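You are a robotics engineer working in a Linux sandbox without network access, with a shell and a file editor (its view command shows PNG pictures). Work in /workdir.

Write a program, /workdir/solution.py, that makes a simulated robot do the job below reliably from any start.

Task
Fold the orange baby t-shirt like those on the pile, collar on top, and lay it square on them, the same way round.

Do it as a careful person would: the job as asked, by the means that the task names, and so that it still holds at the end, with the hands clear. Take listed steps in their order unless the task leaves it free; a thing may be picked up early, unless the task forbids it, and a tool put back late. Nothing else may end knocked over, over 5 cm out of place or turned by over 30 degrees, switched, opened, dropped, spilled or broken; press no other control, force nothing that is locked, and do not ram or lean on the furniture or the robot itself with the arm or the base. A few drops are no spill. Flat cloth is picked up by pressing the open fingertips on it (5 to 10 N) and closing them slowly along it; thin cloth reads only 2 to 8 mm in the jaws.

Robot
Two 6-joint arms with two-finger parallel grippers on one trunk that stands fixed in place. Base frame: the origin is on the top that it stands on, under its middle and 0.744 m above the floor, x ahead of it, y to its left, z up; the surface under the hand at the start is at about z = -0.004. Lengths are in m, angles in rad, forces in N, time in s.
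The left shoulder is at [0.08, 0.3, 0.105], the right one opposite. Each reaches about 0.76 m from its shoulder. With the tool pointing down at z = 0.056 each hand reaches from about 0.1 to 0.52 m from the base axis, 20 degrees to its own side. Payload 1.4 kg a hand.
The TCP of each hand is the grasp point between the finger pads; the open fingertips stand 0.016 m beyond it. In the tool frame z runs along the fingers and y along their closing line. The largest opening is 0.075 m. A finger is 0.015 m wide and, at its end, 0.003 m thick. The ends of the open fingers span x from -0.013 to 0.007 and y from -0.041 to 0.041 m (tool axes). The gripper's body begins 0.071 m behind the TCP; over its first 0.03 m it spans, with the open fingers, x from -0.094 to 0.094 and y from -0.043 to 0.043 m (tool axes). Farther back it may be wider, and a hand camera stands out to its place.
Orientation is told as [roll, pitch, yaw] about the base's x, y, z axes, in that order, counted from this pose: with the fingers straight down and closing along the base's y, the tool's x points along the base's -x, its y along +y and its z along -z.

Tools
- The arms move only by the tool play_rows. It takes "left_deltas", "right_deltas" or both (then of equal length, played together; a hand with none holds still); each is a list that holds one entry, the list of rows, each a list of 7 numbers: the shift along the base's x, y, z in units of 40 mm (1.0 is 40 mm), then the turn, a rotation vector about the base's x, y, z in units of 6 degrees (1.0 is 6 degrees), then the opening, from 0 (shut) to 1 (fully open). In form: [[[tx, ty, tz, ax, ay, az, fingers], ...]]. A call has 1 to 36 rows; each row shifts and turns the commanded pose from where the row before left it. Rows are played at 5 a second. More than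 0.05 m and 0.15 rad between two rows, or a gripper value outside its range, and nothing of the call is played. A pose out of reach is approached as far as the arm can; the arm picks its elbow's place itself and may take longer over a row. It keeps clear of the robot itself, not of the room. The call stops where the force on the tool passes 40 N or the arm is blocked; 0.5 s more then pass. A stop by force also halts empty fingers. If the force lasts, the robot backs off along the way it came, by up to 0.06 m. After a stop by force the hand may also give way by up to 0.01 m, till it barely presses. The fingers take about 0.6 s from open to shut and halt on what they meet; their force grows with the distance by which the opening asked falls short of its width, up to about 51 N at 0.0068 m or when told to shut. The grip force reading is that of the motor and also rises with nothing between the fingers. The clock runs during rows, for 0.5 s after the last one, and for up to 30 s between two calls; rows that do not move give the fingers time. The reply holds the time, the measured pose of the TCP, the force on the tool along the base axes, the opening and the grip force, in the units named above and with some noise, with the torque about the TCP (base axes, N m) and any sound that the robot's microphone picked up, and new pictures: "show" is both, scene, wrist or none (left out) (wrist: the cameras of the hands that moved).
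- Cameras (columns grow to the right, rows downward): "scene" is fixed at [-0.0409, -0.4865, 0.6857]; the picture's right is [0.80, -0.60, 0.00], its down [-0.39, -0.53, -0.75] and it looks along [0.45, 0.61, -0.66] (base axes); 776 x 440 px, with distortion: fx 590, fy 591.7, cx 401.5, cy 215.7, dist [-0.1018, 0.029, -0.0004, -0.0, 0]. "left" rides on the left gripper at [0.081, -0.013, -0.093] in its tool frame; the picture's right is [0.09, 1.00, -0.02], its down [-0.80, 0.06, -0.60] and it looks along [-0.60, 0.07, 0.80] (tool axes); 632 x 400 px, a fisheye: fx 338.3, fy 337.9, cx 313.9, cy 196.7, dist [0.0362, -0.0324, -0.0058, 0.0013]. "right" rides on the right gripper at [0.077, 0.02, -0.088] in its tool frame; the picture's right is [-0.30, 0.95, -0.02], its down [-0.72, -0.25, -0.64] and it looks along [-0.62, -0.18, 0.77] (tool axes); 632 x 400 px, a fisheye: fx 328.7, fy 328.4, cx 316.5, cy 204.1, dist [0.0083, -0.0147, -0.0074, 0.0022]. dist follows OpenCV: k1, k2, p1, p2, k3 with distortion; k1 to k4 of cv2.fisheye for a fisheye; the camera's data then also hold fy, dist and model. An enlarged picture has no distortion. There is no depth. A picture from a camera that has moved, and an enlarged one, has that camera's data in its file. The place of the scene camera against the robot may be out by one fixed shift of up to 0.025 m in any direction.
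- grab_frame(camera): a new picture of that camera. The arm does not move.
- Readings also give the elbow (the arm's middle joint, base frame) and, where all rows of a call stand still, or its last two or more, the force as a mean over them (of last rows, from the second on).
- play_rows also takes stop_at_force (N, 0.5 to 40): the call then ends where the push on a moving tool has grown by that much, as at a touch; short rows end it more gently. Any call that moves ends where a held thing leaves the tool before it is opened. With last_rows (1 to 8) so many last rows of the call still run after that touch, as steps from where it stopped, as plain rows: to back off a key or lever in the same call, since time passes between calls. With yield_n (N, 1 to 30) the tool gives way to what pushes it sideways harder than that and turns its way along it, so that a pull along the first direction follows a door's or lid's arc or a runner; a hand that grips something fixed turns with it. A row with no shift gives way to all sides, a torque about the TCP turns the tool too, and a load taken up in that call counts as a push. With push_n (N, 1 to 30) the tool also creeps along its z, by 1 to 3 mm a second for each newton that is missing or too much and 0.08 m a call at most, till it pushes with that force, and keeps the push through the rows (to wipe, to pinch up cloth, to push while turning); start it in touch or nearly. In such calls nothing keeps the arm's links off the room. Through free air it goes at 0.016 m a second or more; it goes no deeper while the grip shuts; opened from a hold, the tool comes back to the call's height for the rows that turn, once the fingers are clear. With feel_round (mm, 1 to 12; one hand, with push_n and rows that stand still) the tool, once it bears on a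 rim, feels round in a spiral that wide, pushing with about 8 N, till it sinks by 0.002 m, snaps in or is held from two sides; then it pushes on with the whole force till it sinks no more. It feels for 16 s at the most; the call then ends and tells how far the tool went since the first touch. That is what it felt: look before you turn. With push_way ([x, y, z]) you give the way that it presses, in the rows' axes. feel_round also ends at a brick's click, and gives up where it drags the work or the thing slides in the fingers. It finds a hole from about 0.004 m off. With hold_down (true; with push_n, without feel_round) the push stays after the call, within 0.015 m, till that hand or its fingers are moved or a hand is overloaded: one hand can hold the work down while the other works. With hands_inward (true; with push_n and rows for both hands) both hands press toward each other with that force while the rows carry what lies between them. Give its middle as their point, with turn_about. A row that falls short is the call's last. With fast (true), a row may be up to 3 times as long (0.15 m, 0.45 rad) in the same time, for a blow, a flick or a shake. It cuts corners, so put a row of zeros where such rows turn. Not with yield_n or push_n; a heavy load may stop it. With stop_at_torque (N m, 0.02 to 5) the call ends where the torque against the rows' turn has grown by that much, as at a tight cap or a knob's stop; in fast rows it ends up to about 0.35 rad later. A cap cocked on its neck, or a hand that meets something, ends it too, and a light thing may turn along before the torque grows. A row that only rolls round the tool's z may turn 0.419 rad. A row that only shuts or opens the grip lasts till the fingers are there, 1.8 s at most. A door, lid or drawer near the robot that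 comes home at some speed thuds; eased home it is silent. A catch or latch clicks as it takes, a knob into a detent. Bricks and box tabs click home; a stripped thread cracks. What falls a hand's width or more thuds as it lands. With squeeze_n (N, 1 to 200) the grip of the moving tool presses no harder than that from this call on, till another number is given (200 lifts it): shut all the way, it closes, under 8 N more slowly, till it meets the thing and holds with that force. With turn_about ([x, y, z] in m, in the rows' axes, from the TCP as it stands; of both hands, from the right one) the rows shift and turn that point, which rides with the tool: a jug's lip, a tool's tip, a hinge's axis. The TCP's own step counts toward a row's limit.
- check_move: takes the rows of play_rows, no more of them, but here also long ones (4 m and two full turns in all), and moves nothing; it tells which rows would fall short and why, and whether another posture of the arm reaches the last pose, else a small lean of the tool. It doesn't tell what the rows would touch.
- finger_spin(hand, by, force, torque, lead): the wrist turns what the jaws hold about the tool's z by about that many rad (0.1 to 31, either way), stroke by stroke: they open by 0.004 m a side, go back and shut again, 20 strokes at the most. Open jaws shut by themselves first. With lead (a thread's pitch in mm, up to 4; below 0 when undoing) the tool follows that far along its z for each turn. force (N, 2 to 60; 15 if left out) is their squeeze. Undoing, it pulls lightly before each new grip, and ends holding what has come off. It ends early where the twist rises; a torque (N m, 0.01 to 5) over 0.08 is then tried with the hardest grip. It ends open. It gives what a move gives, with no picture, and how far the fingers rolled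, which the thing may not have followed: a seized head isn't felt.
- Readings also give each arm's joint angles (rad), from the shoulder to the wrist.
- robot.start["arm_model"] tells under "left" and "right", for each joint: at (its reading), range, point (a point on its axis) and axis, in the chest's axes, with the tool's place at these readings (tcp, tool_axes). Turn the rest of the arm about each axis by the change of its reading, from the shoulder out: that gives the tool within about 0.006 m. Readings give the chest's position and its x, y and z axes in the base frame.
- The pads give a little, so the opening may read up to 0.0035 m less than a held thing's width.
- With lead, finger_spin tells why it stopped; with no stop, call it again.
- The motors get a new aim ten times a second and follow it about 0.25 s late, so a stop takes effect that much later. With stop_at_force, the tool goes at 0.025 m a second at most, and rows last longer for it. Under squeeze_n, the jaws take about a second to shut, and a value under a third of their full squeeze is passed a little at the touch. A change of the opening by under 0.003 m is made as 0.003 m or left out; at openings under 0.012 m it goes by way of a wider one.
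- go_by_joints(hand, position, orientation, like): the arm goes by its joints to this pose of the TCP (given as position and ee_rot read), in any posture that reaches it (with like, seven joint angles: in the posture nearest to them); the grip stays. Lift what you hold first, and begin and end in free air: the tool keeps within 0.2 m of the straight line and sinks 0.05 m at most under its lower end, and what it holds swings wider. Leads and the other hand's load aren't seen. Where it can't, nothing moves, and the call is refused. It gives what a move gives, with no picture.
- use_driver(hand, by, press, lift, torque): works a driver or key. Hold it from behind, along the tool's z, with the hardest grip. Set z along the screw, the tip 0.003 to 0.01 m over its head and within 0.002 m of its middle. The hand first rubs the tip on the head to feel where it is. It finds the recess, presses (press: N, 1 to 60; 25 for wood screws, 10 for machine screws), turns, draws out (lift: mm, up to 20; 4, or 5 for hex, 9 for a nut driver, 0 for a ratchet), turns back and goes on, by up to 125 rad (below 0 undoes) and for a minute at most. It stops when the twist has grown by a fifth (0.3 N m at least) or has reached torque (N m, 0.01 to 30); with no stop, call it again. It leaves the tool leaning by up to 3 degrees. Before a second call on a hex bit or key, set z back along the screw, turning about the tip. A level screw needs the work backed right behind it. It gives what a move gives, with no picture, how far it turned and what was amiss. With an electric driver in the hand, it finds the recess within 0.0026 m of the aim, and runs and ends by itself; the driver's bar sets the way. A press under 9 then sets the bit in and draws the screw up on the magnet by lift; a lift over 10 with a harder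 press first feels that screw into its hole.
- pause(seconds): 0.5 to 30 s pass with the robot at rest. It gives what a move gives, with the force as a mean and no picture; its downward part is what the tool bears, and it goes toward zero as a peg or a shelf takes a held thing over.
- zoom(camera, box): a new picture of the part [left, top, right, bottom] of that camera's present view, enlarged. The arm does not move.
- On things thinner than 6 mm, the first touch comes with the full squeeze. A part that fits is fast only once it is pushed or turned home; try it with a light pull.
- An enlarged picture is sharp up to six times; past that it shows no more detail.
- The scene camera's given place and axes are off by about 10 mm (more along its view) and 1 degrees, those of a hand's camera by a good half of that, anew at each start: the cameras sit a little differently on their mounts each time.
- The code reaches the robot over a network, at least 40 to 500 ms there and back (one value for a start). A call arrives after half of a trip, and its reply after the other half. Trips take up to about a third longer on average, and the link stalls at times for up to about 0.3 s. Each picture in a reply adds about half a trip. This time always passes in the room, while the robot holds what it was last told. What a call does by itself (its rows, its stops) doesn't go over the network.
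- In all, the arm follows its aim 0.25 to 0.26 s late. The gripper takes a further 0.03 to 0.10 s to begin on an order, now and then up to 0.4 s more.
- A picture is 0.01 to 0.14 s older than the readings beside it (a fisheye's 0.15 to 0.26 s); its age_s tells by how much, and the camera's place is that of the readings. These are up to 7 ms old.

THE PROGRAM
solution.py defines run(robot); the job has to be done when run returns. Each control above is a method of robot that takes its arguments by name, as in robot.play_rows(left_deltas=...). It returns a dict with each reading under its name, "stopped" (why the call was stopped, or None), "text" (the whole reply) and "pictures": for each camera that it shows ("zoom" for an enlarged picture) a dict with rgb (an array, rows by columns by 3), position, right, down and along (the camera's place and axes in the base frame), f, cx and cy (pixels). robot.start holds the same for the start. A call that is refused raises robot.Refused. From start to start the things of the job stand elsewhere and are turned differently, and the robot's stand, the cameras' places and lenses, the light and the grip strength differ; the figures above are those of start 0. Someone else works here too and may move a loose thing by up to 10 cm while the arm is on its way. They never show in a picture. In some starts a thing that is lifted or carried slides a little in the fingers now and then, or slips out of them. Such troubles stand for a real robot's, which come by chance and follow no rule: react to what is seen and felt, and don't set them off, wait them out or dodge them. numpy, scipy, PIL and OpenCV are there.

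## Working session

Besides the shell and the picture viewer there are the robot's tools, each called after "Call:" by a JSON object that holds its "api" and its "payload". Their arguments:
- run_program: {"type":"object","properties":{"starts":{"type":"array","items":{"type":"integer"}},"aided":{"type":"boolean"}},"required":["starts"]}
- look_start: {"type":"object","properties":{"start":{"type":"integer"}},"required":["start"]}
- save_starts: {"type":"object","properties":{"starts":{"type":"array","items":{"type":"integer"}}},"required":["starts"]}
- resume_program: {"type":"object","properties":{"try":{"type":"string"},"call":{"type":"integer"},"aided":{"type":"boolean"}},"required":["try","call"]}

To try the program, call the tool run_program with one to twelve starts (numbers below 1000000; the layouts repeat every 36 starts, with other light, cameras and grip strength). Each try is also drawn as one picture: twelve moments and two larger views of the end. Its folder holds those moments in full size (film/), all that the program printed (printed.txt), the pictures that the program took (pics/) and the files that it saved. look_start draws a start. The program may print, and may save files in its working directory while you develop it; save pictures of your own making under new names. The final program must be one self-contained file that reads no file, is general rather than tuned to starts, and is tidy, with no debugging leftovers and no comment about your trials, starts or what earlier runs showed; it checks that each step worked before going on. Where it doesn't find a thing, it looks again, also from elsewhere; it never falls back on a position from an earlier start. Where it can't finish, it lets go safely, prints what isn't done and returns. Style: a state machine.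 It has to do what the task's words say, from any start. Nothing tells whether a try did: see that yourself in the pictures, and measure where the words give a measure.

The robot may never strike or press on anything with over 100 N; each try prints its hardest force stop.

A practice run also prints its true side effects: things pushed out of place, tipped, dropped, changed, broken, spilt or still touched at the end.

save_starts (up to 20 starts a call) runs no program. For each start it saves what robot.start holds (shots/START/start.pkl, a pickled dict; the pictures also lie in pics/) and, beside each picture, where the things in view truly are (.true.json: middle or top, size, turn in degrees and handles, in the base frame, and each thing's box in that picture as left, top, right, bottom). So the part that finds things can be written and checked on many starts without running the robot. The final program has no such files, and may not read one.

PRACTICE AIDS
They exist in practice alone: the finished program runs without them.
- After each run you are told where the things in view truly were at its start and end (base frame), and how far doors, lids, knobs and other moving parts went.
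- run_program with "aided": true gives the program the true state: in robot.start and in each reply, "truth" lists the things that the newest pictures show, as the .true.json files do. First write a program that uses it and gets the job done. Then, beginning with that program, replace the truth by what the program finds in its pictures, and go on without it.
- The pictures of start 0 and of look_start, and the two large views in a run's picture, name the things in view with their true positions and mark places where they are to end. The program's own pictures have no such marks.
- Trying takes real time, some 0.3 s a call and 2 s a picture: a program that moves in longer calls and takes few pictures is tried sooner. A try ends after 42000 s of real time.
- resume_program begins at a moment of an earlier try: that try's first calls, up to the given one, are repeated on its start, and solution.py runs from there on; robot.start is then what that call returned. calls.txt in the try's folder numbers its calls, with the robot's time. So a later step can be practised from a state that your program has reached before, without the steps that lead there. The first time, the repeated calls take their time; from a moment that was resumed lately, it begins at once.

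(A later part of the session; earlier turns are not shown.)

```bash
cd /workdir; cat dev/vis.py
```

```text
# ---------------------------------------------------------------- seeing

_HALF = np.array([[0.344, 0.132], [0.134, 0.134], [0.1555, 0.175], [0.079, 0.220],
                  [0.038, 0.150], [-0.004, 0.055], [-0.014, 0.046], [-0.004, 0.0295]])
OUTLINE = np.vstack([_HALF, [[0.0, 0.0]], _HALF[::-1] * [1, -1]])     # the flat shirt, as (s, t)
STAR_AT = 0.1153                                                       # s of the print on its front
_ANGLES = np.pi + np.arange(10) * np.pi / 5
STAR = np.tile([0.0406, 0.0181], 5)[:, None] * np.c_[np.cos(_ANGLES), np.sin(_ANGLES)]
PILE_OUTLINE = np.array([[0.018, -0.074], [0.06, -0.079], [0.155, -0.071], [0.173, -0.057], [0.173, 0.057],
                         [0.155, 0.071], [0.06, 0.079], [0.018, 0.074], [0.007, 0.042], [0.013, 0.0], [0.007, -0.042]])
PILE_STAR_AT = 0.127


def polygon_distance(points, polygon):
    """Distance of points from an anticlockwise polygon (below 0 inside), and its outward normal there."""
    sides = np.roll(polygon, -1, 0) - polygon
    gaps = points[:, None, :2] - polygon
    gaps = gaps - np.clip((gaps * sides).sum(2) / (sides * sides).sum(1), 0, 1)[..., None] * sides
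    nearest = (gaps * gaps).sum(2).argmin(1)
    gaps = gaps[np.arange(len(points)), nearest]
    normals = (sides[:, ::-1] * [1, -1] / np.hypot(*sides.T)[:, None])[nearest]
    return np.copysign(np.hypot(*gaps.T), (gaps * normals).sum(1)), normals


class Picture:
    """A hand camera's picture, with its colours sorted and the camera's place and axes."""

    def __init__(self, data, pose=None):
        self.place, self.axes = pose or camera_pose(data)
        self.matrix = np.array([[data["f"], 0, data["cx"]], [0, data.get("fy", data["f"]), data["cy"]], [0, 0, 1.0]])
        self.fisheye = data.get("model") == "fisheye"
        self.dist = np.array(data.get("dist", np.zeros(5)), float)
        self.rgb = data["rgb"]  #DEV
        image = cv2.GaussianBlur(data["rgb"].astype(np.float32), (0, 0), 0.8) + 3
        light = image.mean(2)
        white = np.median(image[light > np.percentile(light, 93)], axis=0)
        for _ in range(2):
            tint = np.log(image / white)
            neutral = (np.ptp(tint, axis=2) < 0.2) & (tint.mean(2) > -0.5)
            white = np.median(image[neutral], axis=0) if neutral.any() else white
        red, green, blue = np.moveaxis(np.log(image / white), 2, 0)
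        self.light = (image / white).mean(2)
        self.warmth = red - blue
        orange = (self.warmth > 0.5) & (red - green > 0.22) & (green - blue > 0.08) & (self.light > 0.12)
        self.orange = cv2.morphologyEx(orange.astype(np.uint8), cv2.MORPH_OPEN, np.ones((3, 3)))
        self.blue = ((self.warmth < -0.22) & (blue > green) & (self.light > 0.25)).astype(np.uint8)
        self.pale = ((abs(self.warmth) < 0.25) & (self.light > 0.55)).astype(np.uint8)

    def rays(self, pixels):
        """Unit rays in the camera's axes."""
        undistort = cv2.fisheye.undistortPoints if self.fisheye else cv2.undistortPoints
        flat = undistort(np.asarray(pixels, float).reshape(-1, 1, 2), self.matrix, self.dist).reshape(-1, 2)
        rays = np.c_[flat, np.ones(len(flat))]
        return rays / np.linalg.norm(rays, axis=1)[:, None]

    def ground(self, pixels, height):
        """Where pixels lie on a level plane."""
        rays = self.rays(pixels) @ self.axes.T
        return self.place + rays * ((height - self.place[2]) / np.minimum(rays[:, 2], -0.05))[:, None]

    def pixels(self, points):
        local = ((np.asarray(points, float) - self.place) @ self.axes).reshape(-1, 1, 3)
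        local[..., 2] = np.maximum(local[..., 2], 0.25 * np.hypot(local[..., 0], local[..., 1]) + 1e-6)
        project = cv2.fisheye.projectPoints if self.fisheye else cv2.projectPoints
        return project(local, np.zeros(3), np.zeros(3), self.matrix, self.dist)[0].reshape(*np.shape(points)[:-1], 2)

    def sample(self, mask, points):
        """The values of a mask at a grid of points; 0 outside the picture."""
        return cv2.remap(mask, self.pixels(points).astype(np.float32), None, cv2.INTER_NEAREST)

    def middle(self, mask, height):
        """The middle of the mask's largest patch within the hands' reach, or None."""
        x, y = np.mgrid[0.04:0.7:0.005, -0.45:0.75:0.005]
        points = np.dstack([x, y, np.full_like(x, height)])
        count, labels, stats, _ = cv2.connectedComponentsWithStats(self.sample(mask, points))
        if count < 2 or stats[1:, 4].max() < 60:
            return None
        return points[labels == 1 + stats[1:, 4].argmax()].mean(0)

    def starred(self, mask, height):
        """The patch of a mask that bears the star: its rim's and the star's pixels, and the star's frame."""
        contours, tree = cv2.findContours(mask, cv2.RETR_CCOMP, cv2.CHAIN_APPROX_NONE)
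        best = (0.006, None)
        for contour, links in zip(contours, tree[0] if contours else []):
            if links[3] < 0 or len(contour) < 40:
                continue
            points = self.ground(contour[:, 0], height)
            m = cv2.moments((points[:, :2] * 1000).astype(np.float32))
            size = np.sqrt(m["m00"] / cv2.contourArea((STAR * 1000).astype(np.float32)))
            if not 0.6 < size < 1.5:
                continue
            middle = np.array([m["m10"], m["m01"], 0]) / m["m00"] / 1000 + height * UP
            spokes = (points - middle)[:, :2] @ [1, 1j]
            star = Frame(middle, np.degrees(np.angle(-np.sum(spokes ** 5 / abs(spokes) ** 3))) / 5)
            misfit = np.std(polygon_distance(star.local(points) / size, STAR)[0])
            if misfit < best[0]:
                best = (misfit, (contours[links[3]][:, 0], contour[:, 0], star))
        return best[1]

    def clear(self, pixels):
        """Those of the pixels that lie neither at the picture's rim nor at the dark fingers."""
        hidden = cv2.dilate((self.light < 0.3).astype(np.uint8), np.ones((7, 7)))
        hidden[:4] = hidden[-4:] = hidden[:, :4] = hidden[:, -4:] = 1
        return pixels[hidden[pixels[:, 1], pixels[:, 0]] == 0]

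    def beside_table(self, pixels):
        """Those of the pixels that border on the bare table."""
        near = cv2.dilate(self.pale, np.ones((7, 7)))
        near[:4] = near[-4:] = near[:, :4] = near[:, -4:] = 0
        return pixels[near[pixels[:, 1], pixels[:, 0]] > 0]


def sight_flat_shirt(picture, height):
    """The camera's place and axes in the flat shirt's frame, with their weights, or None."""
    found = picture.starred(picture.orange, height)
    if found is None:
        return None
    rim, star_rim, star = found
    rim = picture.beside_table(rim)[::4]
    if len(rim) < 60:
        return None
    frames = [Frame(star.origin - STAR_AT * unit(yaw), yaw) for yaw in star.yaw + 72 * np.arange(-2, 3)]
    points = picture.ground(rim, height)
    frame = min(frames, key=lambda f: np.minimum(abs(polygon_distance(f.local(points), OUTLINE)[0]), 0.04).mean())
    place, axes = frame.local(picture.place), turn(-np.radians(frame.yaw) * UP) @ picture.axes
    rays = picture.rays(np.vstack([rim, star_rim[::3]]))
    for scale in np.geomspace(0.03, 0.002, 22):
        d = rays @ axes.T
        d[:, 2] = np.minimum(d[:, 2], -0.1)
        arm = -d * (place[2] / d[:, 2:])
        gap, normal = (np.concatenate(part) for part in zip(
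            polygon_distance((place + arm)[:len(rim)], OUTLINE),
            polygon_distance((place + arm)[len(rim):], STAR + [STAR_AT, 0])))
        normal = np.c_[normal, -(normal * d[:, :2]).sum(1) / d[:, 2]]
        slope = np.c_[np.cross(arm, normal), normal]
        weight = 1 / (1 + (gap / scale) ** 2) / (scale ** 2 + 1e-4 * (slope[:, :3] ** 2).sum(1))
        info = slope.T @ (slope * weight[:, None])
        step = np.linalg.solve(info + np.diag([200.0] * 3 + [5e3] * 3), -slope.T @ (weight * gap))
        place, axes = place + step[3:], turn(step[:3]) @ axes
    return dict(place=place, axes=axes, info=info, fit=np.mean(abs(gap[:len(rim)]) < 0.004),
                points=(place + arm)[:len(rim)], star=(place + arm)[len(rim):])


def calibrate(arms, sights, table):
    """Fits the arms' errors and the shirt's frame and size to sights of it. None if they disagree."""
    spread = np.r_[ARM_ERRORS, ARM_ERRORS, 1.0, 1.0, 0.008, 3.0, 0.025]
    first = sights[0]
    place, axes = arms[first["hand"]].camera(first["motors"])
    yaw = heading((axes @ first["axes"].T)[:, 0])
    prior = np.r_[np.zeros(36), Frame(place, yaw)(*-first["place"])[:2], table, np.radians(yaw), 1.0]
    x = prior.copy()
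    for _ in range(5):
        for i, hand in enumerate(HANDS):
            arms[hand].set_errors(x[18 * i:18 * i + 18])
        origin, spin, size = x[36:39], turn(x[39] * UP), x[40]
        info, pull, misfit = np.diag(spread ** -2.0), (prior - x) / spread ** 2, []
        for sight in sights:
            arm, at = arms[sight["hand"]], 18 * HANDS.index(sight["hand"])
            place, axes = arm.camera(sight["motors"])
            _, rot, points, hinges, _ = arm.chain(arm.true_angles(sight["motors"]))
            seen = spin @ sight["place"]
            gap = np.r_[turn_vector(spin @ sight["axes"] @ axes.T), origin + size * seen - place]
            slope = np.zeros((6, len(x)))
            for column, about, through in ((at, hinges, points), (at + 6, rot.T, place),
                                           (at + 12, np.eye(3), arm.foot), (39, -UP[None], origin)):
                slope[:, column:column + len(about)] = np.c_[about, np.cross(about, place - through)].T
            slope[3:, at + 9:at + 12], slope[3:, at + 15:at + 18] = rot, np.eye(3)
            slope[3:, 36:39], slope[3:, 40] = -np.eye(3), -seen
            both, play = np.kron(np.eye(2), spin), 0.0025 * slope[:, at:at + 6]
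            weight = np.linalg.inv(0.25 * both @ np.linalg.inv(sight["info"] + np.eye(6)) @ both.T + play @ play.T)
            info, pull = info + slope.T @ weight @ slope, pull + slope.T @ weight @ gap
            misfit.append(gap @ weight @ gap)
        x = x + np.linalg.solve(info, pull)
    log('calib', np.round(misfit), 'size', round(size, 3), *[np.degrees(x[a:a + 6]).round(1) for a in (0, 18)])  #DEV
    if max(misfit) > 60:
        return None
    return Frame(origin, heading(spin[:, 0])), size


def locate_pile(pictures, table):
    """The frame of the top of the pile, from pictures taken from different sides; None if it isn't seen."""
    finds = [(p, p.starred(p.blue, table + 0.055)) for p in pictures if p]
    finds = [(p, *found) for p, found in finds if found]
    if len(finds) < 2:
        return None
    rays = [(star.origin - p.place) / np.linalg.norm(star.origin - p.place) for p, _, _, star in finds]
    across = [np.eye(3) - np.outer(ray, ray) for ray in rays]
    star = np.linalg.solve(sum(across), sum(m @ find[0].place for m, find in zip(across, finds)))
    if max(np.linalg.norm(m @ (star - find[0].place)) for m, find in zip(across, finds)) > 0.005:
        return None
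    points = np.vstack([p.ground(p.clear(rim)[::3], star[2] - 0.006) for p, rim, _, _ in finds])
    middle = np.r_[cv2.minAreaRect(points[:, :2].astype(np.float32))[0], 0]
    frame = Frame(star - PILE_STAR_AT * unit(heading(star - middle)), heading(star - middle))
    for scale in np.geomspace(0.015, 0.004, 12):
        local = frame.local(points)
        gap, normal = polygon_distance(local, PILE_OUTLINE)
        slope = np.c_[normal, local[:, 0] * normal[:, 1] - local[:, 1] * normal[:, 0]]
        weight = 1 / np.hypot(1, gap / scale)
        step = np.linalg.lstsq(slope * weight[:, None], gap * weight, rcond=None)[0]
        frame = Frame(frame(*step[:2]), frame.yaw + np.degrees(step[2]))
    log('pile fit', np.mean(abs(gap) < 0.008).round(2), 'star', (frame.local(star) * 1e3).round(), 'h', round(star[2] - table, 4))  #DEV
    return frame if np.mean(abs(gap) < 0.008) > 0.7 and 0.03 < star[2] - table < 0.09 else None


class Patch:
    """The orange cloth as seen from above in a frame: its extent and its edges."""
    CELL = 0.002

    def __init__(self, picture, frame):
        self.frame = frame
        self.s, self.t = np.arange(-0.12, 0.46, self.CELL), np.arange(-0.26, 0.26, self.CELL)
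        mask = picture.sample(picture.orange, frame(self.s[:, None, None], self.t[None, :, None]))
        contours = cv2.findContours(mask, cv2.RETR_EXTERNAL, cv2.CHAIN_APPROX_NONE)[0]
        if not contours:
            raise Trouble("the shirt is not where it was laid")
        self.mask = cv2.drawContours(np.zeros_like(mask), [max(contours, key=cv2.contourArea)], 0, 1, -1) > 0
        self.area = self.mask.sum() * self.CELL ** 2
        broad = self.s[self.mask.sum(1) * self.CELL > 0.07]
        self.ends = (broad[0], broad[-1]) if len(broad) else (0.0, 0.0)

    def sides(self, first, last):
        """s, and t of the right and the left edge, between two values of s."""
        rows = (self.s >= first) & (self.s <= last) & self.mask.any(1)
        return self.s[rows], self.t[self.mask[rows].argmax(1)], self.t[::-1][self.mask[rows, ::-1].argmax(1)]

    def own_frame(self):
        """The frame on the cloth's middle line, with its origin at the neck."""
        s, right, left = self.sides(self.ends[0] + 0.03, self.ends[1] - 0.03)
        if len(s) < 20:
            raise Trouble("the shirt is bunched up")
        slope, offset = np.polyfit(s, (right + left) / 2, 1)
        return Frame(self.frame(self.ends[0], offset + slope * self.ends[0]), self.frame.yaw + np.degrees(np.arctan(slope)))
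```

```bash
cd /workdir; cat dev/job.py
```

```text
# ---------------------------------------------------------------- the job

SIDE_GRIP = {"left": (0.026, -PAR['g'][0]), "right": (PAR['sh'], -PAR['g'][1])}   # where the hands take the right side fold
SIDE_HOLD = {"left": (0.022, PAR['w'][0]), "right": (0.328, PAR['w'][1])}   # their s as they hold it, and the strip's half width there
STRIP_PLACE = (0.16, 0.075, -22)                 # where the strip is laid: x and y of its neck, and its heading
HALF_GRIP = (PAR['sm'], PAR['T'])                # where the left hand takes the half fold
HALF_HOLD = PAR['sf']                            # s on the pile at which it puts that down
EDGE_TILT = -PAR['tilt']                         # lays the fingers' long edges along the fold
ALONG_FOLD = (tool(0, EDGE_TILT)[0], [2, 2, 2])
PILE_HEIGHT = 0.055


def half_hold(frame, s, z, lean=0.0, skew=0.0):
    """The goal of the left hand that holds the half fold over a frame."""
    rot = turn(np.radians(skew) * unit(frame.yaw + skew)) @ turn(np.radians(-lean) * unit(frame.yaw + skew + 90))
    return {"left": (frame(s, HALF_GRIP[1], z), rot @ tool(frame.yaw + skew - 90, EDGE_TILT))}


class Job:
    def __init__(self, robot):
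        self.rig = Rig(robot)
        self.shirt = self.strip = self.pile = None
        D.job = self  #DEV

    def park(self, hand):
        self.rig.travel({hand: ([0.33, 0.3 * SIDE[hand], 0.15], tool(0, 10))})

    def survey(self):
        rig, sights = self.rig, []
        star = np.array([0.26, 0.04, rig.table])
        for hand in HANDS[::-1]:
            for yaw, distance in ((-25, 0.33), (25, 0.25), (-50, 0.28), (-110, 0.25)):
                picture = rig.look(hand, star, yaw * SIDE[hand], distance)
                sight = picture and sight_flat_shirt(picture, rig.table)
                if sight and sight["fit"] > 0.8:
                    sights.append(dict(sight, hand=hand, motors=rig.motors(hand)))
                    star = picture.starred(picture.orange, rig.table)[2].origin
                else: log('no sight', hand, yaw, sight and sight['fit'])  #DEV
            if hand == "right":
                self.park(hand)
        self.shirt, self.size = calibrate(rig.arms, sights, rig.table)
        for h in HANDS:
            rig.posture[h] = rig.posture[h] + rig.arms[h].errors[:6]
        self.shirt.origin[2] -= 0.002
        rig.table = self.shirt.origin[2]
        if D.truth: log('shirt', diff(self.shirt, true_shirt()))  #DEV
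        return self.find_pile

    def find_pile(self):
        rig = self.rig
        D.tag = 'pile'  #DEV
        top = rig.table + PILE_HEIGHT
        for x, y in ((0.30, 0.40), (0.2, 0.55), (0.48, 0.3)):
            middle = np.array([x, y, top])
            pictures = []
            for side in (0, 60, -60, 20, -30):
                pictures.append(rig.look("left", middle, heading(middle - rig.arms["left"].foot) + side, 0.27))
                middle = pictures[-1].middle(pictures[-1].blue, top) if pictures[-1] else middle
                if middle is None:
                    break
                self.pile = locate_pile(pictures[1:], rig.table)
                if self.pile:
                    if D.truth: log('pile', diff(self.pile, true_pile()))  #DEV
                    return self.fold_sides
        raise Trouble("the pile was not found")

    def fold_sides(self):
        rig, shirt = self.rig, self.shirt
        lay = Frame([*STRIP_PLACE[:2], rig.table], STRIP_PLACE[2])
        rig.travel({"left": ([0.25, 0.18, 0.14], tool(-10, 10)), "right": ([0.44, -0.34, 0.10], tool(0, 10))})
        for hand, yielding in (("left", ()), ("right", ("left",))):
            rig.line[hand] = LEVEL_JAWS
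            rig.pinch(hand, shirt(*SIDE_GRIP[hand]), tool(shirt.yaw), 0.55, 8, yielding)
            rig.line[hand] = ANY_WAY
        rig.move([{h: (frame(s, t, z), tool(frame.yaw)) for h, (s, _) in SIDE_HOLD.items()} for frame, t, z in (
            (shirt.toward(lay, 0.5), -0.05, 0.11), (lay, 0, 0.25), (lay, -0.07, 0.315))], step=0.025, settle=2)
        ways = {h: ((0.07, 0.21 + w), (-w - 0.005, 2 * w - 0.005), (0.04 - w, 2 * w - 0.035), (w - 0.04, 0.04), (w - 0.005, 0.012))
                for h, (_, w) in SIDE_HOLD.items()}
        rig.move([{h: (lay(s, -ways[h][i][0], ways[h][i][1]), tool(lay.yaw)) for h, (s, _) in SIDE_HOLD.items()}
                  for i in range(5)], step=0.02)
        rig.let_go(HANDS, -0.015 * lay.v)
        self.strip = lay
        return self.check_strip

    def check_strip(self):
        rig, lay = self.rig, self.strip
        D.tag = 'strip'  #DEV
        rig.travel({"right": (lay(0.3, -0.2, 0.14), tool(lay.yaw + 100, 60))})
        patch = Patch(rig.look("left", lay(0.17, 0), lay.yaw - 90), Frame(lay(0, 0, 0.005), lay.yaw))
        self.strip = patch.own_frame()
        self.strip.origin[2] = rig.table
        s, right, left = patch.sides(patch.ends[0] + 0.03, patch.ends[1] - 0.02)
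        log('strip', np.round(patch.ends, 3), np.round((left - right)[::20] * 1e3), diff(self.strip, lay), D.truth and true_local(self.strip))  #DEV
        return self.stack

    def stack(self):
        rig, strip, pile = self.rig, self.strip, self.pile
        rig.line["left"] = ALONG_FOLD
        rig.pinch("left", *half_hold(strip, HALF_GRIP[0], 0)["left"], PAR['op'], PAR['F'])
        return self.carry

    def carry(self):
        rig, strip, pile = self.rig, self.strip, self.pile
        lifted = Frame(strip(HALF_GRIP[0], 0, pile.origin[2] - rig.table), strip.yaw)
        over = Frame(pile(0.1, 0), pile.yaw)
        rig.move([half_hold(strip, HALF_GRIP[0], 0.1)] + [half_hold(lifted.toward(over, f), 0, 0.185) for f in np.linspace(0, 1, 6)]
                 + [half_hold(pile, s, 0.185) for s in (0.05, 0, PAR['lay'][0][0])], step=0.025, settle=2)
        D.tag = 'over'; rig.picture('left'); log('hang', D.truth and true_local(Frame(rig.tip('left') - HALF_GRIP[1] * pile.v, pile.yaw)))  #DEV
        return self.lay

    def lay(self):
        rig, pile = self.rig, self.pile
        goals = [half_hold(pile, s, z) for s, z in PAR['lay']] + [half_hold(pile, HALF_HOLD, 0.022)]
        log('dev', [(round(np.linalg.norm(p[0] - g['left'][0]) * 1e3), *np.degrees(Frame([0, 0, 0], pile.yaw).local(turn_vector(p[1] @ g['left'][1].T))).round().astype(int).tolist()) for g, p in zip(goals, [rig.arms['left'].pose(q['left']) for q in rig.postures(goals)[1:]])])  #DEV
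        rig.move(goals, step=0.02)
        D.tag = 'laid'; rig.picture('left')  #DEV
        return self.release

    def release(self):
        rig, pile = self.rig, self.pile
        rig.shift(["left"], [0.0005 * i * UP for i in (1, 2, 3)], opening=0.35)
        rig.shift(["left"], [0.02 * pile.u + 0.012 * UP, 0.05 * pile.u + 0.02 * UP, 0.07 * pile.u + 0.08 * UP], step=0.015)
        rig.line["left"] = ANY_WAY
        return self.check_stack

    def check_stack(self):
        rig, pile = self.rig, self.pile
        D.tag = 'end'  #DEV
        facing = heading(pile(0.089, 0) - rig.arms["left"].foot)
        for d in (60, -60):
            rig.look("left", pile(0.089, 0, 0.015), facing + d, 0.29)
        side_view(rig, pile)  #DEV
        if D.truth: log('end', true_local(true_pile()), 'top', round(thing('orange')['top_z'] - true_pile().origin[2], 3), 'mid', np.round(true_pile().local(thing('orange')['centre']) * 1e3), 'blue', diff(true_pile(), D.pile0))  #DEV
        return None


def main(robot):
    state = Job(robot).survey
    while state:
        state = state()
```

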